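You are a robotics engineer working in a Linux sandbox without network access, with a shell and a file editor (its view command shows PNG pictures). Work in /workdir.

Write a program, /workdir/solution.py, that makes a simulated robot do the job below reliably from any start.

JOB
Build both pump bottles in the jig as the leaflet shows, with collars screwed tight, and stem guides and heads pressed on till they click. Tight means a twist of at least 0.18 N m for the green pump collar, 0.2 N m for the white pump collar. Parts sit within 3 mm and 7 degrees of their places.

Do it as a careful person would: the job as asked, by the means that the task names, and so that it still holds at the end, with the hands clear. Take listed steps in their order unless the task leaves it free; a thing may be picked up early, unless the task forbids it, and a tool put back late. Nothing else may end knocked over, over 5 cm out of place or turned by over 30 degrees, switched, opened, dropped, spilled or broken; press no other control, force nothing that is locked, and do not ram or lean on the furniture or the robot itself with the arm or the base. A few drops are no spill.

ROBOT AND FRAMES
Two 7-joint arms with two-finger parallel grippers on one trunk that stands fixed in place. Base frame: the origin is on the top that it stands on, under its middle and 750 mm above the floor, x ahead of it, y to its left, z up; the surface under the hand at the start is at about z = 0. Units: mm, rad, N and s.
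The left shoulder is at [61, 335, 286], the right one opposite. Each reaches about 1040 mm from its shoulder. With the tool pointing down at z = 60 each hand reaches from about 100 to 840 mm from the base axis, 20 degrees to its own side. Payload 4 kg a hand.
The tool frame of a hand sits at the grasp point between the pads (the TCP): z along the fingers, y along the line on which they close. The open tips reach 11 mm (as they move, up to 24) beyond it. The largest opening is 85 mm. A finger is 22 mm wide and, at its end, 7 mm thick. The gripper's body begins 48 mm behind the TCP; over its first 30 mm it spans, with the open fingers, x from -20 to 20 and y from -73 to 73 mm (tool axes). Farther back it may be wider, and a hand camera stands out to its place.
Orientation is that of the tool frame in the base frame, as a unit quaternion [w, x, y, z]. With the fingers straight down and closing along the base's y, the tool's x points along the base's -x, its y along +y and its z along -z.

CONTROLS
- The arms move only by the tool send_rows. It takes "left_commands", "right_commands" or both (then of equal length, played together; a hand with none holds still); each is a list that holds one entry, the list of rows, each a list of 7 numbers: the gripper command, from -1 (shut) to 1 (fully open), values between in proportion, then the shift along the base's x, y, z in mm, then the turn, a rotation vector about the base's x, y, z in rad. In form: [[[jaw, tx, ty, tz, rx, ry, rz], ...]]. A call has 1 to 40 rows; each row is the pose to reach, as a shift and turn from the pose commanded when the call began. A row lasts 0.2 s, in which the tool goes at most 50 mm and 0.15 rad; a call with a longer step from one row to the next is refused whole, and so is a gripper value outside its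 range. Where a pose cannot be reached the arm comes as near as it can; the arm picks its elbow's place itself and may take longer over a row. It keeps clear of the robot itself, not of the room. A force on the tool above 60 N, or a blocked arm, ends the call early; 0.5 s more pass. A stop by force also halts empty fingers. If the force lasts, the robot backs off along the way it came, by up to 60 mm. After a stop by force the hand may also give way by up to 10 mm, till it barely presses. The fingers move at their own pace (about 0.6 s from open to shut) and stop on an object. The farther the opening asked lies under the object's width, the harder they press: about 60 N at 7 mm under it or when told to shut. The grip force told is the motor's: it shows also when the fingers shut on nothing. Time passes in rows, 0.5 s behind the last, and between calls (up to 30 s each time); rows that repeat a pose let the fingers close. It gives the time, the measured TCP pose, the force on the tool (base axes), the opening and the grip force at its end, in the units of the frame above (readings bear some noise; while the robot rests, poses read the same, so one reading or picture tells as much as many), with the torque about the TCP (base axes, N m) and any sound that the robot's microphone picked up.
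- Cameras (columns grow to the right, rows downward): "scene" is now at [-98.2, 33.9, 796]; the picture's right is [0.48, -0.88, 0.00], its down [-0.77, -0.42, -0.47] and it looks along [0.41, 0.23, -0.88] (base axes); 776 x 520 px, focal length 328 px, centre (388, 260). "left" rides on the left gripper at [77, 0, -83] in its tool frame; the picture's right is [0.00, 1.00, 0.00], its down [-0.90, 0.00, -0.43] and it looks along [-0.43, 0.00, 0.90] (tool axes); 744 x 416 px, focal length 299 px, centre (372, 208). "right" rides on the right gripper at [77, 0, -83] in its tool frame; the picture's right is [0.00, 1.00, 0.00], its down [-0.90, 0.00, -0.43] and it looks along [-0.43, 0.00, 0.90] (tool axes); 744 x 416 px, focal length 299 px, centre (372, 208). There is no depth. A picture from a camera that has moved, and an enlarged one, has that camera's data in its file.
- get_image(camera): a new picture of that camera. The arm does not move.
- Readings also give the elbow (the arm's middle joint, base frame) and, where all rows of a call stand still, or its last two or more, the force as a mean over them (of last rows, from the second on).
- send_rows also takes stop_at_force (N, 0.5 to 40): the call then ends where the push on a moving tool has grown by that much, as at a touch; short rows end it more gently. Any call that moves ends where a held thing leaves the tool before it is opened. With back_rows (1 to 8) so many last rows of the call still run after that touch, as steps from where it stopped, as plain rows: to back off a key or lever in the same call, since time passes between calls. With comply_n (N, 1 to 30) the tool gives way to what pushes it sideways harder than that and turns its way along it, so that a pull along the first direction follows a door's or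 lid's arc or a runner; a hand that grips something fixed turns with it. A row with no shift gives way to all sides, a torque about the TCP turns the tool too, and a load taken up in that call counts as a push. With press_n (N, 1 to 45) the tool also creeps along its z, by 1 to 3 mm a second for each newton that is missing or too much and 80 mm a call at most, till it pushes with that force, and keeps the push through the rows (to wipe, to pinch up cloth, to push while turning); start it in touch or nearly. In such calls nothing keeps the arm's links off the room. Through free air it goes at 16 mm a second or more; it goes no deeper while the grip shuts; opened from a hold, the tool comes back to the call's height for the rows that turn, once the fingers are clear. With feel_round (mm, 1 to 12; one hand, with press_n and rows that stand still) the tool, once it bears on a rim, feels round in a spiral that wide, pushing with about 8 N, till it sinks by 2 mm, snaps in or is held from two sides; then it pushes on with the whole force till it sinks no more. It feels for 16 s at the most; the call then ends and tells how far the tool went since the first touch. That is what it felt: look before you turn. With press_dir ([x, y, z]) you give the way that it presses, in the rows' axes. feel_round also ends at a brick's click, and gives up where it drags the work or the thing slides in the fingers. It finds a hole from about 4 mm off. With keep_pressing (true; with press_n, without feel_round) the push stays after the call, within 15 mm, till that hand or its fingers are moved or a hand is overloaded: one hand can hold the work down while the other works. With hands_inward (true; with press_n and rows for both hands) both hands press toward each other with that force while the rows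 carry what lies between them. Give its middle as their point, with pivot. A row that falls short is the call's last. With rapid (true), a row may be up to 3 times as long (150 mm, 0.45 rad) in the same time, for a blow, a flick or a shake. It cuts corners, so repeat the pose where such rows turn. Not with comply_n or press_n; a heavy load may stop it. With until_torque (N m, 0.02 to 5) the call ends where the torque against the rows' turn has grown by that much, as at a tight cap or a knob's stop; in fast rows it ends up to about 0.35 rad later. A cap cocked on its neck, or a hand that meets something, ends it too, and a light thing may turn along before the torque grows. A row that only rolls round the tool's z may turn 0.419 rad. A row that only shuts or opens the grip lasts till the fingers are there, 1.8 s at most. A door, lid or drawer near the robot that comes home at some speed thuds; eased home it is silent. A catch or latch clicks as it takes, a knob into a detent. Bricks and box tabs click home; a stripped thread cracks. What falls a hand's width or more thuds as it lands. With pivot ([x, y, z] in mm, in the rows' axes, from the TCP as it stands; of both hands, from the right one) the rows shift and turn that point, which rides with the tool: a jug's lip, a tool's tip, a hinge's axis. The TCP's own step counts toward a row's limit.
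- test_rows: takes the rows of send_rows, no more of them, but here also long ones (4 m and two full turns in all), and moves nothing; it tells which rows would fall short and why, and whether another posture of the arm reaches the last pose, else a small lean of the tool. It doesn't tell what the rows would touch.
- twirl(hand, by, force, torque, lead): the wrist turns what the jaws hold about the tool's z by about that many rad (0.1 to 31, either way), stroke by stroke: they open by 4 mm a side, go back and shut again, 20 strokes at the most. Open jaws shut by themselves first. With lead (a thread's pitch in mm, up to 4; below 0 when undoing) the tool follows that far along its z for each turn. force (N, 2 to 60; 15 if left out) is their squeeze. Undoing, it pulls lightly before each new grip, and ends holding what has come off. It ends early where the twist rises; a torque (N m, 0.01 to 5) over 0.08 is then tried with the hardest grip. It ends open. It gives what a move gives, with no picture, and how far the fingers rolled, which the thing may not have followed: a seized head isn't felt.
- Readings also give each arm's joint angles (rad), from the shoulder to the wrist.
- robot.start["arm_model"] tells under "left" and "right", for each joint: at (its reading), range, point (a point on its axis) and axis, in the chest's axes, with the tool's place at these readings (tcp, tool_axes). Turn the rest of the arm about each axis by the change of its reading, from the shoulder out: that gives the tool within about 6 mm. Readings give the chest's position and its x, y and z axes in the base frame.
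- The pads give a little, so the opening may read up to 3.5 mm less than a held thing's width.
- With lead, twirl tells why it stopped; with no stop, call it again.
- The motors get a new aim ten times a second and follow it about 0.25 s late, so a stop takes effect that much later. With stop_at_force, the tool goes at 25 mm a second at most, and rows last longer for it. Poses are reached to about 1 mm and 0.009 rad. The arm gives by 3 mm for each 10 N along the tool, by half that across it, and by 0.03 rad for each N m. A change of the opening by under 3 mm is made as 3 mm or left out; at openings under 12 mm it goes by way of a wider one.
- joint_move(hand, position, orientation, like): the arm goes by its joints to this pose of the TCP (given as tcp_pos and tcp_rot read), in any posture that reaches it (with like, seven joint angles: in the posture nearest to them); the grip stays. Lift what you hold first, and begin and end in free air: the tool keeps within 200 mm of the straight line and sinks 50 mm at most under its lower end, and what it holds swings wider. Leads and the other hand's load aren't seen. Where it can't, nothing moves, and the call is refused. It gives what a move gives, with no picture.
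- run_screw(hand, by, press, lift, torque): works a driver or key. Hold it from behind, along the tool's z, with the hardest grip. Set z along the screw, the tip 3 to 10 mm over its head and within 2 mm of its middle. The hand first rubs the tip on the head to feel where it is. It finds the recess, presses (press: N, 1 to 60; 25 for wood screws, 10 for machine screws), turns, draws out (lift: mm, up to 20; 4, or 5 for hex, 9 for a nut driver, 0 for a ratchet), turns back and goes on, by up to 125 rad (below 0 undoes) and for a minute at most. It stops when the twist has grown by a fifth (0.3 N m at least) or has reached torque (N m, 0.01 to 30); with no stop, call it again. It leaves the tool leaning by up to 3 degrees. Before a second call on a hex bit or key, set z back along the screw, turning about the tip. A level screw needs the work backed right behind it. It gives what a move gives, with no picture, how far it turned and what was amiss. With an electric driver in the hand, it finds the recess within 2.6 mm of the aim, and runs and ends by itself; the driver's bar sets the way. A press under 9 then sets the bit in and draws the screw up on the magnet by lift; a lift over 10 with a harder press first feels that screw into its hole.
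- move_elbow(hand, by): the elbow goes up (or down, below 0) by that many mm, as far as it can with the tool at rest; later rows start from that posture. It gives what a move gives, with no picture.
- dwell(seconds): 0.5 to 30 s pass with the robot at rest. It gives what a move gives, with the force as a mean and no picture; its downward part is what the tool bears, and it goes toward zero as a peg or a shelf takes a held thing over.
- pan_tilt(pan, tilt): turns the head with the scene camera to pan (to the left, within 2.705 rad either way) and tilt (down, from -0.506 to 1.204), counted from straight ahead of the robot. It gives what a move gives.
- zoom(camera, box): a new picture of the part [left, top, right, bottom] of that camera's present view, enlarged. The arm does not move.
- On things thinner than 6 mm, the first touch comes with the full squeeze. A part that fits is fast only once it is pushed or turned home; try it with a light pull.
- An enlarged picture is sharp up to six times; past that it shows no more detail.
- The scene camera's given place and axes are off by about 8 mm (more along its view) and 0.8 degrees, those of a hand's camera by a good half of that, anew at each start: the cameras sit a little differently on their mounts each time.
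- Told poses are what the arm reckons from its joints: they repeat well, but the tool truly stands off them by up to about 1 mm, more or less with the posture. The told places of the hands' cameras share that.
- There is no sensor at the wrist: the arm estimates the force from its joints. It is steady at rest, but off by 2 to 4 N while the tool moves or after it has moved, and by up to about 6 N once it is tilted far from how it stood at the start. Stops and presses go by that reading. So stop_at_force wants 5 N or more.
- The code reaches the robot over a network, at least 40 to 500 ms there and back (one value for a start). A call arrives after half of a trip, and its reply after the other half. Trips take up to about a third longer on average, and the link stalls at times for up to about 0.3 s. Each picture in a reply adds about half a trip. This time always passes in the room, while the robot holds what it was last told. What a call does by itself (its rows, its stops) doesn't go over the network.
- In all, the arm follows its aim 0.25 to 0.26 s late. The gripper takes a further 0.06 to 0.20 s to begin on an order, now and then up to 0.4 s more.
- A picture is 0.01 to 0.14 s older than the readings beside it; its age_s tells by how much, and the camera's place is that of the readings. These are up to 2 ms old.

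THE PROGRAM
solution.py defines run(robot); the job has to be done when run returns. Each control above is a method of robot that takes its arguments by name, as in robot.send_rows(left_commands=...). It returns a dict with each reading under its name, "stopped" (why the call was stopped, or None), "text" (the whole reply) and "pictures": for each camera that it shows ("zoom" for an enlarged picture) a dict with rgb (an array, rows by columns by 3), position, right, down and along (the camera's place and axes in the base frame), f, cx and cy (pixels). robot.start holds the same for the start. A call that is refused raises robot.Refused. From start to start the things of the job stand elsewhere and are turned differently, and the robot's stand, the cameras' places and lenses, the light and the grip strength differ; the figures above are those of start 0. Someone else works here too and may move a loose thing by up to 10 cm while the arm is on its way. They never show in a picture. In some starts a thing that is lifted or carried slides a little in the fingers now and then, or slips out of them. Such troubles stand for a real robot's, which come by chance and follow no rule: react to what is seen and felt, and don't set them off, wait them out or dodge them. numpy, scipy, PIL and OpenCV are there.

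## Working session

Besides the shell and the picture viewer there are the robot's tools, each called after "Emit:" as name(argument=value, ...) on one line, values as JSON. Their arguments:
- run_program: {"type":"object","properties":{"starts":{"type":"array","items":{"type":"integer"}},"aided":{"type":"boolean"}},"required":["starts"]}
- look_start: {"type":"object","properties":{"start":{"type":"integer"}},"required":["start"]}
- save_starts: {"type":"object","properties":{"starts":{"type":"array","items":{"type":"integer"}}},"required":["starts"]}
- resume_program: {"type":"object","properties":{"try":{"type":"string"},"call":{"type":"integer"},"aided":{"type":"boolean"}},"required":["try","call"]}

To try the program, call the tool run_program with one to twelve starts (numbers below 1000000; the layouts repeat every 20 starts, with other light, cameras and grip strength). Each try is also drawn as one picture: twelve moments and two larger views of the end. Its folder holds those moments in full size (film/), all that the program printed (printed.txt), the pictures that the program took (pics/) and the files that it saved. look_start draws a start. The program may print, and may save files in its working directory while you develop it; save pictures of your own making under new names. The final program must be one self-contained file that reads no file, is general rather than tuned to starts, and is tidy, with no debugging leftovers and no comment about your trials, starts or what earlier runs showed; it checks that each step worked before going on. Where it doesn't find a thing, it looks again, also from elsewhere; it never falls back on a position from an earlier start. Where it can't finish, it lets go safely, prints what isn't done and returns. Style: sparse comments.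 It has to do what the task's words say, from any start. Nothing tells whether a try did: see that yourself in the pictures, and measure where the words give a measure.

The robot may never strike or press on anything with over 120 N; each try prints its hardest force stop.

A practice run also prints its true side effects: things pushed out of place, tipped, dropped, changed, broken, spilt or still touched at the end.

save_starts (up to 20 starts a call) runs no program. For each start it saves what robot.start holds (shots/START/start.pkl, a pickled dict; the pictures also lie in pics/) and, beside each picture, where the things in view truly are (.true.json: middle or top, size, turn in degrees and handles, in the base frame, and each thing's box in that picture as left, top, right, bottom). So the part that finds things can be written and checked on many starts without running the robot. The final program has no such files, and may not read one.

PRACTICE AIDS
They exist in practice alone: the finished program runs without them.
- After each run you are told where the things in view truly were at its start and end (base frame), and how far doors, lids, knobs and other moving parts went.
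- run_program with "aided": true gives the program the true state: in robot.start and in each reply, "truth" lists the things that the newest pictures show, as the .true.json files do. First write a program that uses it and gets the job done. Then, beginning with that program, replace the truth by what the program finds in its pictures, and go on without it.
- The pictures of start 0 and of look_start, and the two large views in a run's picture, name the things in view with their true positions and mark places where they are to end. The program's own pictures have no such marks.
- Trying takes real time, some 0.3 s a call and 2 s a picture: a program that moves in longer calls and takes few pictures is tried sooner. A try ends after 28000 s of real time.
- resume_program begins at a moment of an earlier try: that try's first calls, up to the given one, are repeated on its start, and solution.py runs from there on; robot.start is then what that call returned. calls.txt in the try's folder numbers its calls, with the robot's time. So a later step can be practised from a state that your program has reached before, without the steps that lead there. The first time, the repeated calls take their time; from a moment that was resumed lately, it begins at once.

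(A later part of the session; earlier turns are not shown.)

```bash
cd /workdir; cat src/e_arm.py src/f_plan.py
```

```text
# ---------------------------------------------------------------- one arm and its camera

CAMERA_PLACE = vec(76.5, 0, -83)
TOOL_DOWN = np.diag([-1., 1., -1.])
PARKED = vec(0, -.42, 0, 1.35, 0, .95, 0)
SWIVELS = 0., -.45, .45
ALL_ROUND = np.arange(16) * np.pi / 8


class Arm:
    """One hand; p and R are the pose that it is commanded to."""

    def __init__(self, robot, side, readings):
        self.robot, self.side, self.readings = robot, side, readings
        self.opening, self.failed = self.gap, []
        self.held, self.hold, self.grip_height = None, None, 0.
        self.resync()
        picture = robot.start['pictures'][side]
        self.mount = self.R.T @ View(picture).axes
        self.lens = picture['f'], vec(picture['cx'], picture['cy'])
        self.correction, self.cast = np.zeros(6), np.zeros(3)
        self.first_view, self.first_gap = self.view(picture), self.gap

    @property
    def gap(self):
        return float(self.read('finger_gap'))

    def read(self, name):
        return np.array(self.readings[f'{self.side}_{name}'], float)

    def joints(self):
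        return self.read('joint angles') * JOINT_SIGNS[self.side]

    def measured(self):
        return self.read('tcp_pos'), Rotation.from_quat(np.roll(self.read('tcp_rot'), -1)).as_matrix()

    def resync(self):
        self.p, self.R = self.measured()

    def call(self, control, **arguments):
        reply = getattr(self.robot, control)(**arguments)
        self.readings.update(reply)
        return reply

    def rows(self, steps, **options):
        """Sends rows of shift and turn; returns the reply."""
        jaw = float(np.clip(self.opening / 42.5 - 1, -1, 1))
        reply = self.call('send_rows', **{self.side + '_commands': [[[jaw, *map(float, s)] for s in steps]]}, **options)
        if reply['stopped'] or 'press_n' in options:
            self.resync()
        else:
            self.p, self.R = self.p + steps[-1][:3], turn(steps[-1][3:]) @ self.R
        return reply

    def line(self, p, R=None, step=40., **options):
        """Goes straight to a pose; returns why it stopped short, if it did."""
        change = np.r_[p - self.p, np.zeros(3) if R is None else rotvec(R @ self.R.T)]
        count = int(np.clip(np.ceil(max(norm(change[:3]) / step, norm(change[3:]) / .12)), 1, 39))
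        return self.rows(np.outer(np.minimum(np.arange(1, count + 2) / count, 1), change), **options)['stopped']

    def move(self, p, R=None):
        """Goes straight through free air."""
        stopped = self.line(p, R, 30.)
        if stopped or norm(self.read('tcp_pos') - p) > 6:
            self.resync()
            raise Trouble(f"the {self.side} hand did not get through ({stopped or 'it fell short'})")

    def touch(self, p, step):
        """Goes straight on, slowly, till it meets something; returns whether it did."""
        start, R, way = self.p, self.R, unit(p - self.p)
        if not self.line(p, step=step, stop_at_force=7):
            return False
        self.p, self.R = start + way * ((self.p - start) @ way), R
        return True

    def wobble(self, point):
        """Presses lightly while the tool rocks round a point."""
        turns, lever = np.r_[.06 * heading(np.arange(9) * np.pi / 3), np.zeros((2, 3))], point - self.p
        self.rows(np.c_[lever - turn(turns) @ lever, turns], press_n=6, press_dir=[0, 0, -1])

    def grip(self, opening):
        self.opening = opening
        self.rows(np.zeros((2, 6)))

    def ease(self):
        """Rises till the hand bears on nothing."""
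        for _ in range(5):
            push = self.read('ft_force')[2]
            if push < 4:
                break
            self.line(self.p + .3 * push * UP)

    def clasp(self, part, hold):
        """Shuts the fingers on a part, which squares it between them."""
        self.grip(hold.width - 8.5 if hold is BOTTLE.heel else 0)
        p, R = self.measured()
        held = part.carried(-R.T @ p, R.T)
        squared = rotvec(swing(held.R[:, 2], unit(held.R[:, 2] * vec(1, 0, 1))))
        self.held, self.hold = moved(held, np.r_[0, -held.middle()[1], 0, squared]), hold
        self.grip_height = self.grasp()[0][2]
        note('   gap', self.gap, self.read('grasp_force'), held.middle())  #dbg

    def holds(self):
        return self.held is not None and abs(self.gap - self.hold.width) < 3.5

    def holding(self):
        """The held part where it is now."""
        if not self.holds():
            raise Trouble(f'the {self.held} is not between the fingers')
        return self.held.carried(*self.measured())

    def grasp(self):
        """The tool's place and axes in the held part's frame."""
        return -self.held.R.T @ self.held.foot, self.held.R.T

    def pose_for(self, foot, axes):
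        """The tool's pose that gives the held part this foot and these axes; a round part keeps its roll."""
        R = axes @ self.held.R.T if self.held.kind is HEAD else swing(self.R @ self.held.R[:, 2], axes[:, 2]) @ self.R
        return foot - R @ self.held.foot, R

    def release(self):
        """Lets go of the held part and returns it."""
        self.ease()
        part, self.held = self.holding(), None
        self.grip(self.hold.width + 10)
        return part

    def jump(self, p, R, u):
        """Goes by the joints, to the posture nearest to u."""
        quaternion = np.roll(Rotation.from_matrix(R).as_quat(), 1)
        reply = self.call('joint_move', hand=self.side, position=p.tolist(), orientation=quaternion.tolist(),
                          like=(u * JOINT_SIGNS[self.side]).tolist())
        self.p, self.R = p, R
        if reply['stopped']:
            self.resync()
            raise Trouble(f"the {self.side} arm was stopped on its way ({reply['stopped']})")

    def look(self, X):
        """An enlarged picture that takes in the points X."""
        f, middle = self.lens
        q = (X - self.p - self.R @ CAMERA_PLACE) @ self.R @ self.mount
        uv = np.clip(q[:, :2] / np.maximum(q[:, 2:], 1) * f + middle, 0, 2 * middle)
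        half = middle * np.clip((np.ptp(uv, axis=0) / 2 / middle).max(), 1 / 6, 1)
        centre = np.clip((uv.min(0) + uv.max(0)) / 2, half, 2 * middle - half)
        reply = self.call('zoom', camera=self.side, box=np.r_[centre - half, centre + half].tolist())
        return self.view(reply['pictures']['zoom'])

    def view(self, picture):
        view = View(picture, cast=self.cast)
        p, R = self.read('tcp_pos'), view.axes @ self.mount.T
        view.hand, view.told = (p, R), (p + R @ CAMERA_PLACE, view.axes)
        view.screens = finger_boxes(p, R, self.gap)
        view.correct(self.correction)
        view.index = len(self.robot.log) - 1  #dbg
        return view

    def spheres(self, p, R, elbow, wrist, gap, load=None):
        """The hand, the arm and a load as spheres, for each pose."""
        hand, radii = hand_spheres(gap)
        if load:
            hand, radii = (np.concatenate(pair) for pair in zip((hand, radii), load.spheres()))
        links, link_radii = arm_spheres(self.side, elbow, wrist)
        return np.concatenate([p[..., None, :] + hand @ R.swapaxes(-1, -2), links], -2), np.r_[radii, link_radii]

    def solids(self):
        wrist = self.p - HAND * self.R[:, 2]
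        X, radii = self.spheres(self.p, self.R, self.read('elbow'), wrist, self.gap, self.held)
        return [ball(x, r + 10) for x, r in zip(X, radii)] + [ball(self.p, self.gap / 2 + 25)]

    def postures(self, p, R, gap, solids, swivels=SWIVELS):
        """For each swivel and pose: joint angles, the margin to the arm's limits and the room round hand and arm."""
        results = []
        for swivel in swivels:
            u, margin = inverse(self.side, p, R, swivel)
            room = np.full(len(p), -1.)
            ok = margin > 0
            if ok.any():
                room[ok] = clearance(*self.spheres(*forward(self.side, u[ok]), gap), solids)
            results.append((u, margin, room))
        return [np.array(column) for column in zip(*results)]

    def all_paths(self, stops, R, gap, solids, swivels=SWIVELS):
        """For each swivel and each straight path through stops (count, n, 3): the postures along it, and its cost."""
        stops = np.concatenate([stops[:1]] + [[(a + b) / 2, b] for a, b in zip(stops, stops[1:])])
        shape = len(swivels), *stops.shape[:2]
        u, margin, room = self.postures(stops.reshape(-1, 3), np.tile(R, (len(stops), 1, 1)), gap, solids, swivels)
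        u, margin, room = u.reshape(*shape, 7), margin.reshape(shape).min(1), room.reshape(shape).min(1)
        return u, (awkwardness(u).max(1) + .5 * np.abs(swivels)[:, None] + np.maximum(20 - margin, 0) / 10 + tightness(room)
                   + 99 * ((margin < 2) | (abs(np.diff(u, axis=1)).max((1, 3)) > .9)))

    def paths(self, stops, R, gap, solids):
        """The best first posture for each path, and its cost."""
        u, cost = self.all_paths(stops, R, gap, solids)
        return u[cost.argmin(0), 0, np.arange(len(R))], cost.min(0)

    def room_on_way(self, stops, solids):
        """By how much the swings through these postures are roomier than they need be."""
        u = np.concatenate([a + np.linspace(0, 1, 25)[:, None] * (b - a) for a, b in zip(stops, stops[1:])])
        p, R, elbow, wrist = forward(self.side, u)
        tips = p[:, None] + finger_points(self.gap) @ R.swapaxes(-1, -2)
        room = np.minimum(clearance(*self.spheres(p, R, elbow, wrist, self.gap, self.held), solids),
                          clearance(tips, 5, solids))
        return room.min() - min(14, room[0] - 2, max(room[-1], -6) - 2)

    def routes(self, start, end, solids):
        """The free ways between two postures, as lists of postures to pass; the direct one first."""
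        def toward_park(u, share):
            return u + share * (np.r_[PARKED[:6], u[6]] - u)
        middle = (start + end) / 2
        detours = np.random.default_rng(0).normal(size=(150, 7)) * np.outer(np.linspace(.05, .5, 150), [1, 1, 0, 1, 0, 1, 0])
        ways = [[]] + [[u] for u in middle + detours if .4 < u[3] < 2.4 and abs(u[5]) < 1.9]
        ways += [[toward_park(start, share), toward_park(end, share)] for share in (.15, .3, .6)] + [[toward_park(middle, 1)]]
        narrow = []
        for way in ways:
            room = self.room_on_way([start, *way, end], solids)
            if room >= 0:
                yield way
            elif room > -10:
                narrow.append((room, way))
        yield from (way for _, way in sorted(narrow, key=lambda pair: -pair[0]))

    def travel(self, p, R, u, solids):
        """Goes by the joints to a pose; returns False if there is no way."""
        for _ in range(3):
            start = self.joints()
            for way in islice(self.routes(start, u, solids), 12):
                try:
                    for via in way:
                        self.jump(*forward(self.side, via)[:2], via)
                    self.jump(p, R, u)
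                    return True
                except self.robot.Refused as refusal:
                    note('refused', refusal)  #dbg
                    if abs(self.joints() - start).max() > .01:
                        break
            else:
                break
        return False

    def parked(self):
        return abs(self.joints() - PARKED)[:6].max() < .2

    def park(self, solids):
        u = np.r_[PARKED[:6], np.clip(self.joints()[6], -2, 2)]
        if self.parked() or self.travel(*forward(self.side, u)[:2], u, solids):
            return
        self.line(self.p + 80 * UP * (self.p[2] < 400))
        if not self.travel(*forward(self.side, u)[:2], u, solids):
            raise Trouble(f'the {self.side} arm cannot get out of the way')

    def vantage(self, target, distance, side, rolls, solids, slants=(2, 15, 28, 40)):
        """Brings the camera to look at a target from about the given side (a unit vector), with about one of the rolls."""
        azimuths = np.arange(12 if any(slants) else 1) * np.pi / 6
        azimuth, slant, roll = grid(azimuths, np.radians(slants), ALL_ROUND).reshape(-1, 3).T
        out = heading(azimuth) * np.sin(slant)[:, None] + UP * np.cos(slant)[:, None]
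        R = swing(UP, out) @ about(2, roll) @ np.diag([1., -1., -1.]) @ about(0, -.22) @ self.mount.T
        p = target + distance * out - R @ (CAMERA_PLACE + self.mount @ self.correction[:3])
        u, margin, room = self.postures(p, R, self.gap, solids)
        behind_trunk = (p - HAND * R[:, :, 2])[:, 0] < -40
        cost = (3 * norm(out - side) + abs(wrap(np.subtract.outer(roll, rolls))).min(1) + .15 * abs(u - self.joints()).max(-1)
                + awkwardness(u) + .3 * np.abs(SWIVELS)[:, None] + 99 * ((margin < 12) | (room < 15) | behind_trunk))
        for k, i in zip(*cheapest(cost, 30)):
            if self.travel(p[i], R[i], u[k, i], solids):
                return
        raise Trouble(f'the {self.side} camera cannot get a view')
# ---------------------------------------------------------------- choosing how to take a part and how to put it in

HOVER, SHOVE, APART, MEETING = 55., 95., 100., vec(350, 0, 370)
LYING, LEANING = (-np.pi / 2, np.pi / 2), (-2.4, -2, -1.2, -.8, -.4, .4, .8, 1.2, 2, 2.4, np.pi)


@dataclass
class Placing:
    cost: float
    start: tuple        # the pose and posture from which the hand first looks at the place
    foot: np.ndarray    # where the part is put, and its axes there
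    axes: np.ndarray


@dataclass
class Plan:
    cost: float
    arm: Arm
    part: Part
    hold: Hold
    grip: tuple         # the tool's place and axes in the part's frame
    opening: float
    start: tuple        # the pose and posture from which the hand first looks at the part


def ball_grips(slants):
    """A ball can also be taken by a corner of the pads."""
    spin, slant, aside = grid(np.arange(24) * np.pi / 12, slants, [0, -7, 7]).reshape(-1, 3).T
    R = about(2, spin) @ TOOL_DOWN @ about(1, slant)
    p = (BALL.hold.levels[0] + 5) * UP - (tip_reach(BALL.width) - 5) * R[:, :, 2] + aside[:, None] * R[:, :, 0]
    return p, R, 1 + 3 * abs(slant) + abs(aside) / 5


def grips(part, hold, slants):
    """Tool places and axes in a part's frame, and the cost of each."""
    slants, by_heel = sorted({sign * slant for slant in slants for sign in (-1, 1)}), hold is part.kind.heel
    if part.kind is BALL:
        return ball_grips(slants)
    axes = (part.flipped() if by_heel else part).R
    across = np.cross(UP, axes[:, 2]) if lean(axes[:, 2]) > .05 else vec(0, 1, 0)
    spins = [0, np.pi] if hold is HEAD.hold else np.arctan2(*(across @ axes)[1::-1]) + np.arange(24) * np.pi / 12
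    spin, slant, rank, depth = grid(spins, slants, range(len(hold.levels)), [1.5, 3, 5]).reshape(-1, 4).T
    cos, sin = np.cos(slant) + 1e-9, abs(np.sin(slant)) + 1e-9
    height = np.take(hold.levels, rank.astype(int)) + depth * cos + PAD_HALF * sin - 5 * (cos + sin - 1)
    above = np.minimum(hold.top - height, PAD_HALF / sin)
    touch = above + np.minimum(depth / cos, PAD_HALF / sin)
    R = about(2, spin) @ TOOL_DOWN @ about(1, slant)
    p = height[:, None] * UP - (tip_reach(hold.width) - depth)[:, None] * R[:, :, 2]
    tilt = lean(-(axes @ R)[:, :, 2])
    cost = 1.5 * abs(slant) + .7 * tilt + .3 * rank + np.maximum(12 - touch, 0) / 10 + np.maximum(4 - depth - above * cos, 0) / 2
    useful = (touch > 5) & (tilt < 1.15) & ((slant != 0) | (depth == 3))
    if by_heel:
        p, R, cost = part.kind.height * UP + p @ about(0, np.pi), about(0, np.pi) @ R, cost + tilt - 1.5 * abs(slant)
        useful &= R[:, 2, 0] < .3       # the camera must leave the part's top to the other hand
    return p[useful], R[useful], cost[useful]


def finger_room(p, R, gaps, solids):
    """The least room round the fingers, at these openings and on their way in."""
    tips = np.concatenate([finger_points(gap) for gap in gaps] + [finger_points(gaps[0]) - 25 * UP])
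    return clearance(p[:, None] + tips @ R.swapaxes(1, 2), 0, solids, 8.)


def tried_before(arm, R):
    """The cost of tool axes like those with which the arm has just failed."""
    return sum(2 * ((R * tried).sum((1, 2)) > 2.7) for tried in arm.failed)


def outlook(p, R, lowest, ceiling, back):
    """A pose over p where what hangs lowest under the tool clears the ceiling, drawn back so that the camera looks down."""
    p = p - back * unit(R[..., 0] * vec(1, 1, 0))
    return p + np.maximum(ceiling - lowest - p[..., 2], 0)[..., None] * UP


def lowest(R, points):
    return (R[..., 2, :] @ points.T).min(-1)


def rest_height(kind, p, R):
    """How far down a part can be brought by a tool at p with axes R in its frame."""
    if kind not in (BALL, SPRING, PISTON):
        return kind.rest
    return max(kind.rest, MOUTH + 1.5 - p[2] - lowest(R, finger_points(kind.width)))


def into_pump(kind, axis, spout_axes):
    """A goal: for any grip, the feet and axes with which a part may end in a pump, and their costs."""
    slants = (0, -.2, .2) if kind is BALL else (0,)
    turns = np.concatenate([about(2, np.arange(24) * np.pi / 12) @ about(1, slant) for slant in slants])
    turns = spout_axes[None] if kind is HEAD else turns
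    return lambda grip: (np.tile(vec(*axis, rest_height(kind, *grip)), (len(turns), 1)), turns, 3 * lean(turns[:, :, 2]))


def onto_table(kind, spots, costs, slants=None):
    """A goal: on one of these spots, at one of the slants; without any, upright if the part can stand, or else lying."""
    slants = slants or (LYING if kind is CHAMBER else (0,))
    spot, slant, roll = grid(range(len(spots)), slants, np.arange(12) * np.pi / 6).reshape(-1, 3).T
    spot = spot.astype(int)

    def goal(grip):
        turns = about(2, roll) @ about(1, slant) @ about(2, np.arctan2(grip[1][0, 1], grip[1][1, 1]))
        feet = spots[spot] - turns[:, :, 2] * vec(1, 1, 0) * kind.height / 2 - lowest(turns, np.concatenate(kind.pieces))[:, None] * UP
        tips = (feet + turns @ grip[0])[:, 2] + lowest(turns @ grip[1], finger_points(kind.width))
        drop = np.maximum(.5 - tips, 0)
        return feet + drop[:, None] * UP, turns, costs[spot] + 2 * drop + 99 * (drop > 8)
    return goal


def held_out(taker):
    """A goal: in mid-air, with the top toward the other arm."""
    azimuth, rise = grid(np.sign(SHOULDER[taker.side][1]) * vec(1, 1.57, 2.15), [-.6, 0, .6, 1.2]).reshape(-1, 2).T
    axes = heading(azimuth) * np.cos(rise)[:, None] + np.outer(np.sin(rise), UP)
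    turns = (swing(UP, axes)[:, None] @ about(2, np.arange(12) * np.pi / 6)).reshape(-1, 3, 3)
    return lambda grip: (MEETING - turns @ grip[0] - 40 * turns[:, :, 2], turns, np.zeros(len(turns)))


def placing(arm, kind, grip, goal, ceiling, solids, posture):
    """The best way to bring a part so gripped to a goal, coming from this posture; None if there is none."""
    feet, turns, cost = goal(grip)
    p, R = feet + turns @ grip[0], turns @ grip[1]
    below = lowest(R, (np.concatenate(kind.pieces) - grip[0]) @ grip[1])
    first = outlook(p, R, below, ceiling, 45)
    u, reach = arm.paths(np.stack([first, outlook(p, R, below, ceiling - 12, 0), p]), R, kind.width + 10, solids)
    cost = cost + reach + .15 * abs(u - posture).max(1)
    for j in cheapest(cost, 1)[0]:
        return Placing(cost[j], (first[j], R[j], u[j]), feet[j], turns[j])


def plans(arm, part, hold, slants, goal, ceiling, solids, at_goal):
    """Some of the arm's best ways to take a part so that it can be brought to a goal."""
    grip_p, grip_R, cost = grips(part, hold, slants)
    p, R = part.foot + grip_p @ part.R.T, part.R @ grip_R
    openings = hold.width + vec(13, 7, 4.2)
    room = np.array([finger_room(p, R, [gap, hold.width], solids) for gap in openings])
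    squeeze = vec(0, .4, 1.5)[:, None] + np.maximum(5 - room, 0) / 3 + np.maximum(1.8 - room, 0) + 2 * np.maximum(.5 - room, 0)
    cost, narrow = cost + squeeze.min(0) + tried_before(arm, R), squeeze.argmin(0)
    free = np.flatnonzero(room.max(0) > -.6)
    if not len(free):
        return
    hover = p - HOVER * R[:, :, 2]
    first, over = (outlook(hover, R, lowest(R, finger_points(openings[0])), ceiling, back) for back in (80, 0))
    lifted = p + (ceiling - part.lowest()) * UP
    u, reach = arm.paths(np.stack([first, over, hover, p, lifted])[:, free], R[free], openings[0], solids)
    cost = cost[free] + reach + .15 * abs(u - arm.joints()).max(1)
    found = 0
    for k in cheapest(cost, 300)[0]:
        i = free[k]
        way = np.r_[np.linspace(over[i], hover[i], 12), np.linspace(lifted[i], p[i] + 15 * UP, 12)]
        if finger_room(way, R[i][None], [openings[narrow[i]]], solids).min() < 0:
            continue
        onward = placing(arm, part.kind, (grip_p[i], grip_R[i]), goal, ceiling, at_goal, u[k])
        if onward:
            yield Plan(cost[k] + onward.cost, arm, part, hold, (grip_p[i], grip_R[i]), openings[narrow[i]], (first[i], R[i], u[k]))
            found += 1
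            if found == 10:
                return


def handovers(giver, taker, goal, ceiling, solids, at_goal):
    """Ways to pass a part on toward a goal: the cost, where the giver offers it, where the taker starts, and its grip."""
    kind, grasp = giver.held.kind, giver.grasp()
    feet, turns, _ = held_out(taker)(grasp)

    def side_of(arm, grip, gap):
        p, R = feet + turns @ grip[0], turns @ grip[1]
        (u,), (cost,) = arm.all_paths(np.stack([p - APART * R[:, :, 2], p]), R, gap, solids, [0.])
        return p, R, u, cost, arm.spheres(*forward(arm.side, u[-1]), gap)
    offer_p, offer_R, offer_u, offer_cost, (centres, sizes) = side_of(giver, grasp, giver.gap)
    for slant in kind.hold.slants[:4]:
        grip_p, grip_R, grip_cost = grips(Part(kind, giver.held.colour), kind.hold, [slant])
        room = finger_room(grip_p, grip_R, [kind.width + 13, kind.width], finger_boxes(*grasp, giver.gap))
        grip_cost = grip_cost + np.maximum(6 - room, 0) / 2 + 99 * (room < .5)
        for i in cheapest(grip_cost, 6)[0]:
            grip = grip_p[i], grip_R[i]
            p, R, u, cost, (X, radii) = side_of(taker, grip, kind.width + 13)
            cost = cost + offer_cost + tightness((norm(X[:, :, None] - centres[:, None]) - radii[:, None] - sizes).min((1, 2)) - 10)
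            for j in cheapest(cost, 1)[0]:
                onward = placing(taker, kind, grip, goal, ceiling, at_goal, u[-1, j])
                yield (grip_cost[i] + cost[j] + (onward.cost if onward else 20), (offer_p[j], offer_R[j], offer_u[-1, j]),
                       (p[j] - APART * R[j, :, 2], R[j], u[0, j]), grip)


def level_rolls(slants, count):
    """Tool axes with the fingers level, by slant and then clockwise all round."""
    slant, roll = grid(slants, np.arange(count) * -2 * np.pi / count).reshape(-1, 2).T
    return about(2, roll) @ about(1, slant) @ TOOL_DOWN


def shoves(arm, part, ceiling, solids):
    """The arm's best way, if any, to push a part into the open with the back of a finger."""
    R = np.repeat(level_rolls([0, -.4, .4, -.8, .8], 24), 3, 0)
    way, X, aside = R[:, :, 1], part.points(), np.resize([0, -1, 1], len(R))
    tips = finger_points(0) @ R.swapaxes(1, 2)
    weights = np.exp(-tips[..., 2:] / 3)
    p = part.middle() + (((X - part.middle()) @ way.T).min(0) - 19)[:, None] * way - (tips * weights).sum(1) / weights.sum(1)
    p += np.cross(UP, way) * aside[:, None] * min(part.kind.width / 2, 7)
    p[:, 2] = part.lowest() + 2 - tips[..., 2].min(1)
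    steps = np.linspace(0, SHOVE, 12)[:, None, None] * way
    room = np.min([finger_room(p + step, R, [0], solids) for step in steps], 0)
    lane = clearance(X[::8] + steps[:, :, None] + UP, 0, solids).min(0)
    open_ground = clearance(X[::8] + steps[-1, :, None], 0, solids[1:], 40.)
    first = outlook(p, R, lowest(R, finger_points(0)), ceiling, 0)
    u, cost = arm.paths(np.stack([first, p, p + steps[-1]]), R, 0, solids)
    cost += 2 * lean(-R[:, :, 2]) + abs(aside) + (40 - open_ground) / 10 + 99 * ((room < 1) | (lane < -1.5)) + tried_before(arm, R)
    for j in cheapest(cost, 1)[0]:
        yield cost[j], arm, part, (first[j], R[j], u[j]), p[j]


# ---------------------------------------------------------------- choosing how to screw a collar on

COLLAR_GAP, PITCH, ROLLS = 40., 4., 32


def wrench_place(axis, foot, R):
    """Where the tool is when it has these axes and grips a collar with its foot at that height."""
    return vec(*axis, foot + 9) - (tip_reach(COLLAR.width) - 6) * R[..., 2]


def descents(arm, p, R, gap, ceiling, solids):
    """Ways straight down to these poses: where they start, and for each swivel their postures and costs."""
    first = outlook(p, R, lowest(R, finger_points(gap)), ceiling - 6, 0)
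    u, cost = arm.all_paths(np.stack([first, p]), R, gap, solids, np.linspace(-.9, .9, 7))
    room = finger_room(p, R, [gap], solids)
    return first, u, cost + 99 * (room < 2) + (8 - room) / 6 + tried_before(arm, R)


def wary(radii):
    """The robot wants more room between its two elbows than their size asks for."""
    return radii + 6 * (radii > 55)


def screwings(holder, turner, axis, ceiling, solids):
    """Pairs of a hold on a bottle's body and a stroke on its collar, with their costs."""
    hold_R = level_rolls(np.outer([-1, 1], [.75, .83, .92, 1.05]).ravel(), 72)
    turn_R = level_rolls([0, -.2, .2, -.4, .4, -.6, .6], ROLLS)
    hold_p = vec(*axis, 58) - 9 * hold_R[:, :, 2]
    hold_first, hold_u, hold_cost = descents(holder, hold_p, hold_R, 85, ceiling, solids)
    turn_first, turn_u, turn_cost = descents(turner, wrench_place(axis, COLLAR.seat, turn_R), turn_R, COLLAR_GAP, ceiling, solids)
    turn_cost = turn_cost + 2 * lean(-turn_R[:, :, 2])
    free = turn_cost < 99
    p, R, elbow, wrist = forward(turner.side, turn_u.swapaxes(1, 2)[free])
    X, radii = turner.spheres(p, R, elbow, wrist, COLLAR_GAP)
    tips = p[..., None, :] + finger_points(COLLAR_GAP)[::3] @ R.swapaxes(-1, -2)
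    X, radii = np.concatenate([X, tips], -2), np.r_[wary(radii), np.zeros(tips.shape[-2])]
    steps = np.arange(2, 8)
    for k, i in zip(*cheapest(hold_cost + 99 * (not free.any()), 150)):
        centres, sizes = holder.spheres(*forward(holder.side, hold_u[k, -1, i]), 60)
        room = ((cdist(X.reshape(-1, 3), centres) - wary(sizes)).min(1).reshape(X.shape[:-1]) - radii).min((1, 2))
        cost = turn_cost.copy()
        cost[free] += 1.3 * tightness(room)
        cost = cost.reshape(len(cost), -1, ROLLS)
        worst = np.maximum.accumulate([np.roll(cost, -n, -1) for n in range(steps[-1] + 1)])[steps]
        worst = worst.reshape(len(steps), *free.shape) + 8 / steps[:, None, None]
        for n, m, j in zip(*cheapest(worst, 1)):
            yield (hold_cost[k, i] + worst[n, m, j], holder, (hold_first[i], hold_R[i], hold_u[k, 0, i]), hold_p[i],
                   (turn_first[j], turn_R[j], turn_u[m, 0, j]), steps[n] * 2 * np.pi / ROLLS)
```

```bash
cd /workdir; cat src/g_room.py
```

```text
# ---------------------------------------------------------------- finding the way round the work

COLOURS = ('blue', 'green'), ('brown', 'white')
SMALL_PARTS, TALL_PARTS, PATCH = vec(70, -195, 0), vec(60, 175, 0), vec(150, 125)
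PEGS = (-100, 5.5, 14), (-60, 4.2, 19), (-20, 8, 19), (100, 4, 19)


class Pump:
    """A socket of the jig and what has been put into it."""

    def __init__(self, glass, trim, socket):
        self.glass, self.trim = glass, trim
        self.parts = {SOCKET: Part(SOCKET, glass, socket.copy())}
        self.axis = socket[:2].copy()
        self.turned, self.twist, self.tight = 0., 0., False

    def model(self, kind):
        colours = {BOTTLE: self.glass, CHAMBER: 'cream', PISTON: 'cream', BALL: 'steel', SPRING: 'steel'}
        return Part(kind, colours.get(kind, self.trim), bare=CHAMBER_BARE * (kind is CHAMBER))

    def fitted(self, kind, axes):
        """The part as it looks when it has just been put in."""
        foot = vec(*self.axis, kind.rest if kind is COLLAR else kind.seat)
        return Part(kind, self.model(kind).colour, foot, axes, {CHAMBER: CHAMBER_BARE, PISTON: 32.}.get(kind, 0.))

    def shift(self, shift):
        self.axis = self.axis + shift[:2]
        for part in self.parts.values():
            part.foot = part.foot + shift


class Bench:
    """Both arms, and what is known of the things round them."""

    def __init__(self, robot):
        self.robot, self.readings = robot, dict(robot.start)
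        self.arms = [Arm(robot, side, self.readings) for side in SHOULDER]
        self.left, self.right = self.arms
        self.fixed = [block((-300, -1200, -200), (1200, 1200, 0)), Rod(vec(0, 0, 0), vec(0, 0, 130), 65),
                      Rod(vec(0, 0, 0), vec(-40, 0, 850), 45)]
        self.fixed += [Rod(s * vec(1, 1, 0), s + 30 * UP, 58) for s in SHOULDER.values()]
        self.fittings, self.loose, self.pumps, self.pedestals = {}, [], [], []
        self.last_seen, self.fallen, self.vacated = {}, set(), []
        self.jig_doubted = self.jig_checked = False

    def other(self, arm):
        return self.arms[arm is self.left]

    def known(self):
        return self.loose + [part for pump in self.pumps for part in pump.parts.values() if part.kind is not SOCKET]

    def ceiling(self):
        """The height over which things are carried."""
        return max([141] + [part.points()[:, 2].max() for part in self.known()]) + 18

    def solids(self, arm=None, without=()):
        things = self.fixed + [s for group in self.fittings.values() for s in group]
        things += [s for part in self.known() if part not in without for s in part.solids()]
        return things + (self.other(arm).solids() if arm else [])

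    def make_way(self, arm):
        self.other(arm).park(self.solids(self.other(arm)))

    def set_jig(self, sockets):
        self.sockets, self.jig = sockets, sockets.mean(0) * vec(1, 1, 0)
        along = unit(sockets[0] - sockets[1])
        self.jig_axes = np.stack([np.cross(along, UP), along, UP], 1)
        self.spout_axes = self.jig_axes @ about(2, np.pi / 2)
        self.fittings['jig'] = [Box(self.jig + UP * JIG_TOP / 2, self.jig_axes, (50.5, 90.5, JIG_TOP / 2))]

    def find_jig(self):
        """Finds the jig, the wall and the leaflet roughly, with the head's camera."""
        view = View(self.robot.start['pictures']['scene'])
        pan, tilt = self.readings['head pan, tilt']
        for turned in (0, .35, -.35, None):
            sockets = find_rings(view, vec(300, 100, 0), 500, 2.)
            if sockets is not None:
                break
            if turned is None:
                raise Trouble('the jig is not to be seen')
            if not turned:
                for arm in self.arms:
                    arm.park(self.solids(arm))
            self.robot.pan_tilt(pan=pan + turned, tilt=tilt)
            view = View(self.robot.get_image(camera='scene')['pictures']['scene'])
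        self.set_jig(sockets)
        (_, wall, into_wall), (_, leaflet, into_leaflet) = room_borders(view, self.jig)
        axes = np.stack([into_wall, np.cross(UP, into_wall), UP], 1)
        self.fittings['wall'] = [Box(wall + 195 * into_wall, axes, (200, 1500, 1500))]
        axes = np.stack([into_leaflet, np.cross(UP, into_leaflet), UP], 1) @ about(1, .38)
        self.fittings['leaflet'] = [Box(leaflet + 292 * axes[:, 0], axes, (300, 900, 310))]
        self.fittings['clutter'] = [block((170, -1100, 0), (1100, self.jig[1] - 430, 270))]
        self.fittings['parts board'] = [block(self.jig + vec(-200, -400, 0), self.jig + vec(300, -90, 70))]
        self.fittings['rack'] = [block(self.jig + vec(-130, 90, 0), self.jig + vec(300, 400, 145))]

    def bounds(self):
        """The solids in which no part can lie; the wall and the leaflet are only roughly known."""
        (wall,), (leaflet,) = self.fittings['wall'], self.fittings['leaflet']
        fences = [Box(box.centre + doubt * box.R[:, 0], box.R, box.half) for box, doubt in ((wall, 40), (leaflet, 18))]
        return self.fixed + fences + self.fittings['jig'] + [solid for part in self.known() for solid in part.solids()]

    def calibrate(self, arm):
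        """Fits the camera's mounting and the jig's place to views of the two rings."""
        self.make_way(arm)
        views, edges = [], []
        roll = np.pi / 2 if arm is self.left else -np.pi / 2
        for way, shift in ((1, -115), (1, 55), (-1, 55), (-1, -115), (0, -80), (0, 30), (2, -30)):
            arm.vantage(self.jig + vec(0, shift, JIG_TOP), 235, UP, [way * roll], self.solids(arm))
            view = arm.look(self.jig + grid([-65, 65], [-105, 105], [JIG_TOP]).reshape(-1, 3) @ self.jig_axes.T)
            rough = find_rings(view, self.jig, 140, 1.)
            note('cal', arm.side, arm.p, arm.joints(), rough is not None)  #dbg
            if rough is None:
                continue
            views.append(view)
            edges.append([ring_edge(view, centre) for centre in rough])
            if len(views) >= 4:
                arm.first_view.correct(fit_rings(views[-4:], edges[-4:], rough)[1])
                sockets, correction, misfit = fit_rings(views[-4:], edges[-4:], rough, more=pad_misfit(arm.first_view, arm.first_gap))
                if misfit < .5 and abs(correction).max() < 25:
                    self.set_jig(sockets)
                    bare = sockets.mean(0) + grid([-44, -40, 40, 44], [-6, 0, 6], [0]).reshape(-1, 3) @ self.jig_axes.T
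                    arm.correction = correction
                    arm.cast = np.median([tones(view.rectified(bare)) for view in views], (0, 1)) * vec(0, 1, 1)
                    note('fit', sockets[:, :2].ravel(), correction, arm.cast, round(misfit, 3))  #dbg
                    return
        raise Trouble(f'the {arm.side} camera does not see the jig well')

    def follow_jig(self, arm):
        """Where there is doubt, looks whether the jig has been moved; what stands in it goes along."""
        if not self.jig_doubted:
            return
        self.jig_doubted, self.jig_checked = False, True
        self.make_way(arm)
        arm.vantage(self.jig + JIG_TOP * UP, 380, UP, ALL_ROUND[::4], self.solids(arm))
        view = arm.look(self.jig + grid([-200, 200], [-200, 200], [JIG_TOP]).reshape(-1, 3))
        rough = find_rings(view, self.jig, 230, 1.)
        if rough is not None:
            sockets, _, misfit = fit_rings([view], [[ring_edge(view, centre) for centre in rough]], rough, arm.correction)
            note('jig', sockets - self.sockets, misfit)  #dbg
            if misfit < .8 and norm(sockets - self.sockets).max() > 2:
                for pump, shift in zip(self.pumps, sockets - self.sockets):
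                    pump.shift(shift)
                self.set_jig(sockets)

    def views_of(self, arm, centre, half):
        """Pictures of a level patch from four sides."""
        self.make_way(arm)
        corners, views = centre + grid([-half[0], half[0]], [-half[1], half[1]], [0]).reshape(-1, 3), []
        for azimuth in np.radians([-45, 45, 135, -135]):
            arm.vantage(centre, max(2.6 * half[1], 230) + centre[2] / 2, unit(UP + .55 * heading(azimuth)), [0, np.pi], self.solids(arm))
            views.append(develop(arm.look(corners), centre))
        return views

    def find_board(self, views, centre):
        """Finds the parts board by its outline; the balls are looked for on its pedestals."""
        span = np.arange(-250, 250, 1.)
        X = grid(centre[0] + span, centre[1] + span, [BOARD_TOP])[:, :, 0]
        mask = (hull(views, 'not wood', X) > .6) & (clearance(X[..., None, :], 0, self.fittings['jig'] + self.fittings['leaflet']) > 5)
        mask = cv2.morphologyEx(np.uint8(mask), cv2.MORPH_OPEN, cv2.getStructuringElement(cv2.MORPH_ELLIPSE, (81, 81)))
        for contour in cv2.findContours(mask, cv2.RETR_EXTERNAL, cv2.CHAIN_APPROX_NONE)[0]:
            corners = cv2.boxPoints(cv2.minAreaRect(contour))[:, ::-1] + X[0, 0, :2]
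            short, long = sorted(np.diff(corners[:3], axis=0), key=norm)
            note('board', corners.mean(0), norm(long), norm(short), np.degrees(np.arctan2(long[1], long[0])))  #dbg
            if abs(norm(long) - 244) < 12 and abs(norm(short) - 124) < 12:
                middle, axes = vec(*corners.mean(0), 0), about(2, wrap(2 * np.arctan2(long[1], long[0])) / 2)
                places = {x: [middle + axes @ vec(x, y, 0) for y in (-35, 25)] for x, _, _ in PEGS}
                self.fittings['parts board'] = [Box(middle, axes, (122, 62, BOARD_TOP))]
                self.fittings['pegs'] = [Rod(foot, foot + top * UP, radius) for x, radius, top in PEGS for foot in places[x]]
                self.pedestals = [foot + BALL_FOOT * UP for foot in places[PEGS[0][0]]]
                return

    def find_rack(self):
        """Places the rack by the chambers that hang in it."""
        feet = [part.foot * vec(1, 1, 0) for part in self.loose if part.kind is CHAMBER and lean(part.R[:, 2]) < .2]
        if len(feet) == 2 and abs(norm(feet[0] - feet[1]) - 70) < 4:
            along, middle = unit(feet[0] - feet[1]), (feet[0] + feet[1]) / 2
            axes = np.stack([np.cross(along, UP), along, UP], 1)
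            self.fittings['rack'] = [Box(middle + (RACK_TOP - 3) * UP, axes, (30, 70, 3))]
            self.fittings['rack posts'] = [Box(middle + axes @ vec(0, y, 62), axes, (28, 6, 62)) for y in (-62, 62)]
        elif feet and 'rack posts' not in self.fittings:
            self.fittings['rack'] = [Rod(foot, foot + RACK_TOP * UP, 45) for foot in feet]

    def screens(self, without=()):
        boxes = self.fittings['jig'] + (self.fittings['rack'] if 'rack posts' in self.fittings else [])
        return boxes + [box for part in self.known() if part not in without for box in part.screens()]

    def missing(self, *kinds):
        """Models of the parts of these kinds whose place is not known."""
        models = [pump.model(kind) for pump in self.pumps for kind in ORDER]
        for part in self.known() + [arm.held for arm in self.arms if arm.held]:
            models.remove(next(model for model in models if str(model) == str(part)))
        return [model for model in models if model.kind in kinds]

    def at_place(self, part):
        return [other for other in self.loose if norm(other.middle() - part.middle()) < 5]

    def forget(self, part):
        """Notes that a loose part is no longer at its place."""
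        self.loose = [other for other in self.loose if other not in self.at_place(part)]
        self.last_seen[part.kind] = part.middle()
        self.vacated.append(part)

    def suspicion(self, part):
        """How often such a part has been found gone from this place."""
        return sum(other.kind is part.kind and norm(other.middle() - part.middle()) < 8 for other in self.vacated)

    def survey(self, centre, kinds, tumbled=False):
        """Looks over a patch of the table for the missing parts of some kinds, and for those that have left it."""
        tall = tumbled or BOTTLE in kinds or CHAMBER in kinds
        arm = self.left if centre[1] > self.jig[1] - 60 else self.right
        views = self.views_of(arm, vec(*centre[:2], 70 if tall else 15), PATCH)
        for part in self.loose:
            screens = self.screens([part])
            if (abs(part.middle() - centre)[:2] < PATCH).all() and (support(part, views, screens)[1] > 15).sum() > 2:
                if rating(refined(part, views, screens), views, screens) < .3 and part.kind is not BALL:
                    note('gone', part, part.foot)  #dbg
                    self.forget(part)
                    kinds = [*kinds, part.kind]
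        if self.missing(BALL) and BALL in kinds:
            self.find_board(views, centre)
            self.find_balls(views)
        low, high = vec(*centre[:2] - PATCH - 45, 1), vec(*centre[:2] + PATCH + 45, 200 if tumbled else 146 if tall else 64)
        for group in ([CHAMBER], [kind for kind in ORDER if kind not in (CHAMBER, BALL)]):
            solids = self.bounds()
            found = search(self.missing(*set(group) & set(kinds)), views, low, high, solids, self.screens(), tumbled)
            self.admit([part for part in found if self.borne(part, solids)])
            self.find_rack()
        if tumbled and self.missing(BALL) and BALL in kinds:
            self.find_strays(views, centre)

    def borne(self, part, solids):
        """Whether a part so placed would neither stick in something nor float."""
        X = part.points()
        stuck = min(clearance(X, 0, solids), part.lowest()) < -3.5
        return not stuck and (part.lowest() < CHAMBER_FOOT + 3 or clearance(X, 0, self.solids()) < 3)

    def admit(self, found):
        """Takes the likeliest of the parts found for the missing ones."""
        for part in found:
            part.score -= .15 * self.suspicion(part)
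        self.found = found  #dbg
        for part in sorted(found, key=lambda part: -part.score + .3 * (part.kind is SPRING)):
            wanted = str(part) in map(str, self.missing(part.kind))
            if wanted and part.score > .45 and not any(overlap(part, other) or overlap(other, part) for other in self.loose):
                note('found', part, part.foot, part.R[:, 2], round(part.score, 2))  #dbg
                self.loose.append(part)
                for box in self.fittings['leaflet']:
                    box.centre = box.centre + max(5 - box.distance(part.points()).min(), 0) * box.R[:, 0]

    def find_balls(self, views):
        screens = self.screens()
        for part in [refined(Part(BALL, 'steel', foot), views, screens) for foot in self.pedestals]:
            note('ball', part.foot, rating(part, views, screens))  #dbg
            likely = rating(part, views, screens) >= .25 * self.suspicion(part)
            if self.missing(BALL) and likely and not any(overlap(part, other) for other in self.loose):
                self.loose.append(part)

    def find_strays(self, views, centre):
        """Looks for balls that have rolled over the table, the board or the jig."""
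        X = vec(*centre[:2], BALL.height / 2) + grid(*[np.arange(-half, half, 1.5) for half in PATCH + 60], [0]).reshape(-1, 3)
        for name, top in (('parts board', BOARD_TOP), ('jig', JIG_TOP)):
            X[clearance(X[:, None], 0, self.fittings[name]) < 0] += top * UP
        X = X[clearance(X[:, None], 0, self.bounds() + self.fittings['parts board'] + self.fittings.get('pegs', [])) > 2.5]
        scores, found = ball_scores(views, X, self.screens()), []
        for _ in range(5):
            near = norm(X - X[scores.argmax()]) < 10
            middle = np.average(X[near], 0, np.maximum(scores[near] - .8 * scores.max(), 1e-9))
            found.append(Part(BALL, 'steel', middle - BALL.height / 2 * UP))
            found[-1].score, scores[near] = ramp(scores.max(), 0, .17), 0
        note('strays', [(part.foot, round(part.score, 2)) for part in found])  #dbg
        self.admit(found)

    def hunt(self, kind, patches=8):
        """Looks for the missing parts of a kind, where one was last seen and then farther round."""
        usual, opposite = self.jig + ([TALL_PARTS, SMALL_PARTS] if kind in (BOTTLE, CHAMBER) else [SMALL_PARTS, TALL_PARTS])
        centres = [self.last_seen.get(kind, usual), usual, self.jig + vec(30, 0, 0)]
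        centres += [usual + shift for shift in (vec(-130, 0, 0), vec(130, 0, 0), (usual - self.jig) * vec(0, .6, 0))]
        centres += [opposite, self.jig + vec(-130, 60, 0)]
        for k, centre in enumerate(centres[:patches]):
            if self.missing(kind):
                try:
                    self.survey(centre, [kind], k > 0 or kind in self.fallen)
                except Trouble as trouble:
                    print(trouble)

    def free_spots(self, near):
        """A few bare places on the table with room round them and away from the pumps, and their costs."""
        X = self.jig + grid(np.arange(-80, 201, 20), np.arange(-340, 100, 20), [0]).reshape(-1, 3)
        room = clearance(X[:, None] + 3 * UP, 0, self.solids()[1:], 70.)
        apart = np.min([norm(X[:, :2] - pump.axis) for pump in self.pumps], 0)
        cost = (70 - room) / 10 + np.maximum(150 - apart, 0) / 20 + norm((X - near)[:, :2]) / 150 + 99 * (room < 35)
        chosen = []
        for i in cheapest(cost, 200)[0]:
            if len(chosen) < 4 and all(norm(X[i] - X[k]) > 70 for k in chosen):
                chosen.append(i)
        return X[chosen], cost[chosen]

    def explore(self):
        self.find_jig()
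        self.calibrate(self.right)
        self.pumps = [Pump(glass, trim, socket) for (glass, trim), socket in zip(COLOURS, self.sockets)]
        self.survey(self.jig + SMALL_PARTS, ORDER[2:])
        self.calibrate(self.left)
        self.survey(self.jig + TALL_PARTS, ORDER[:2])
```

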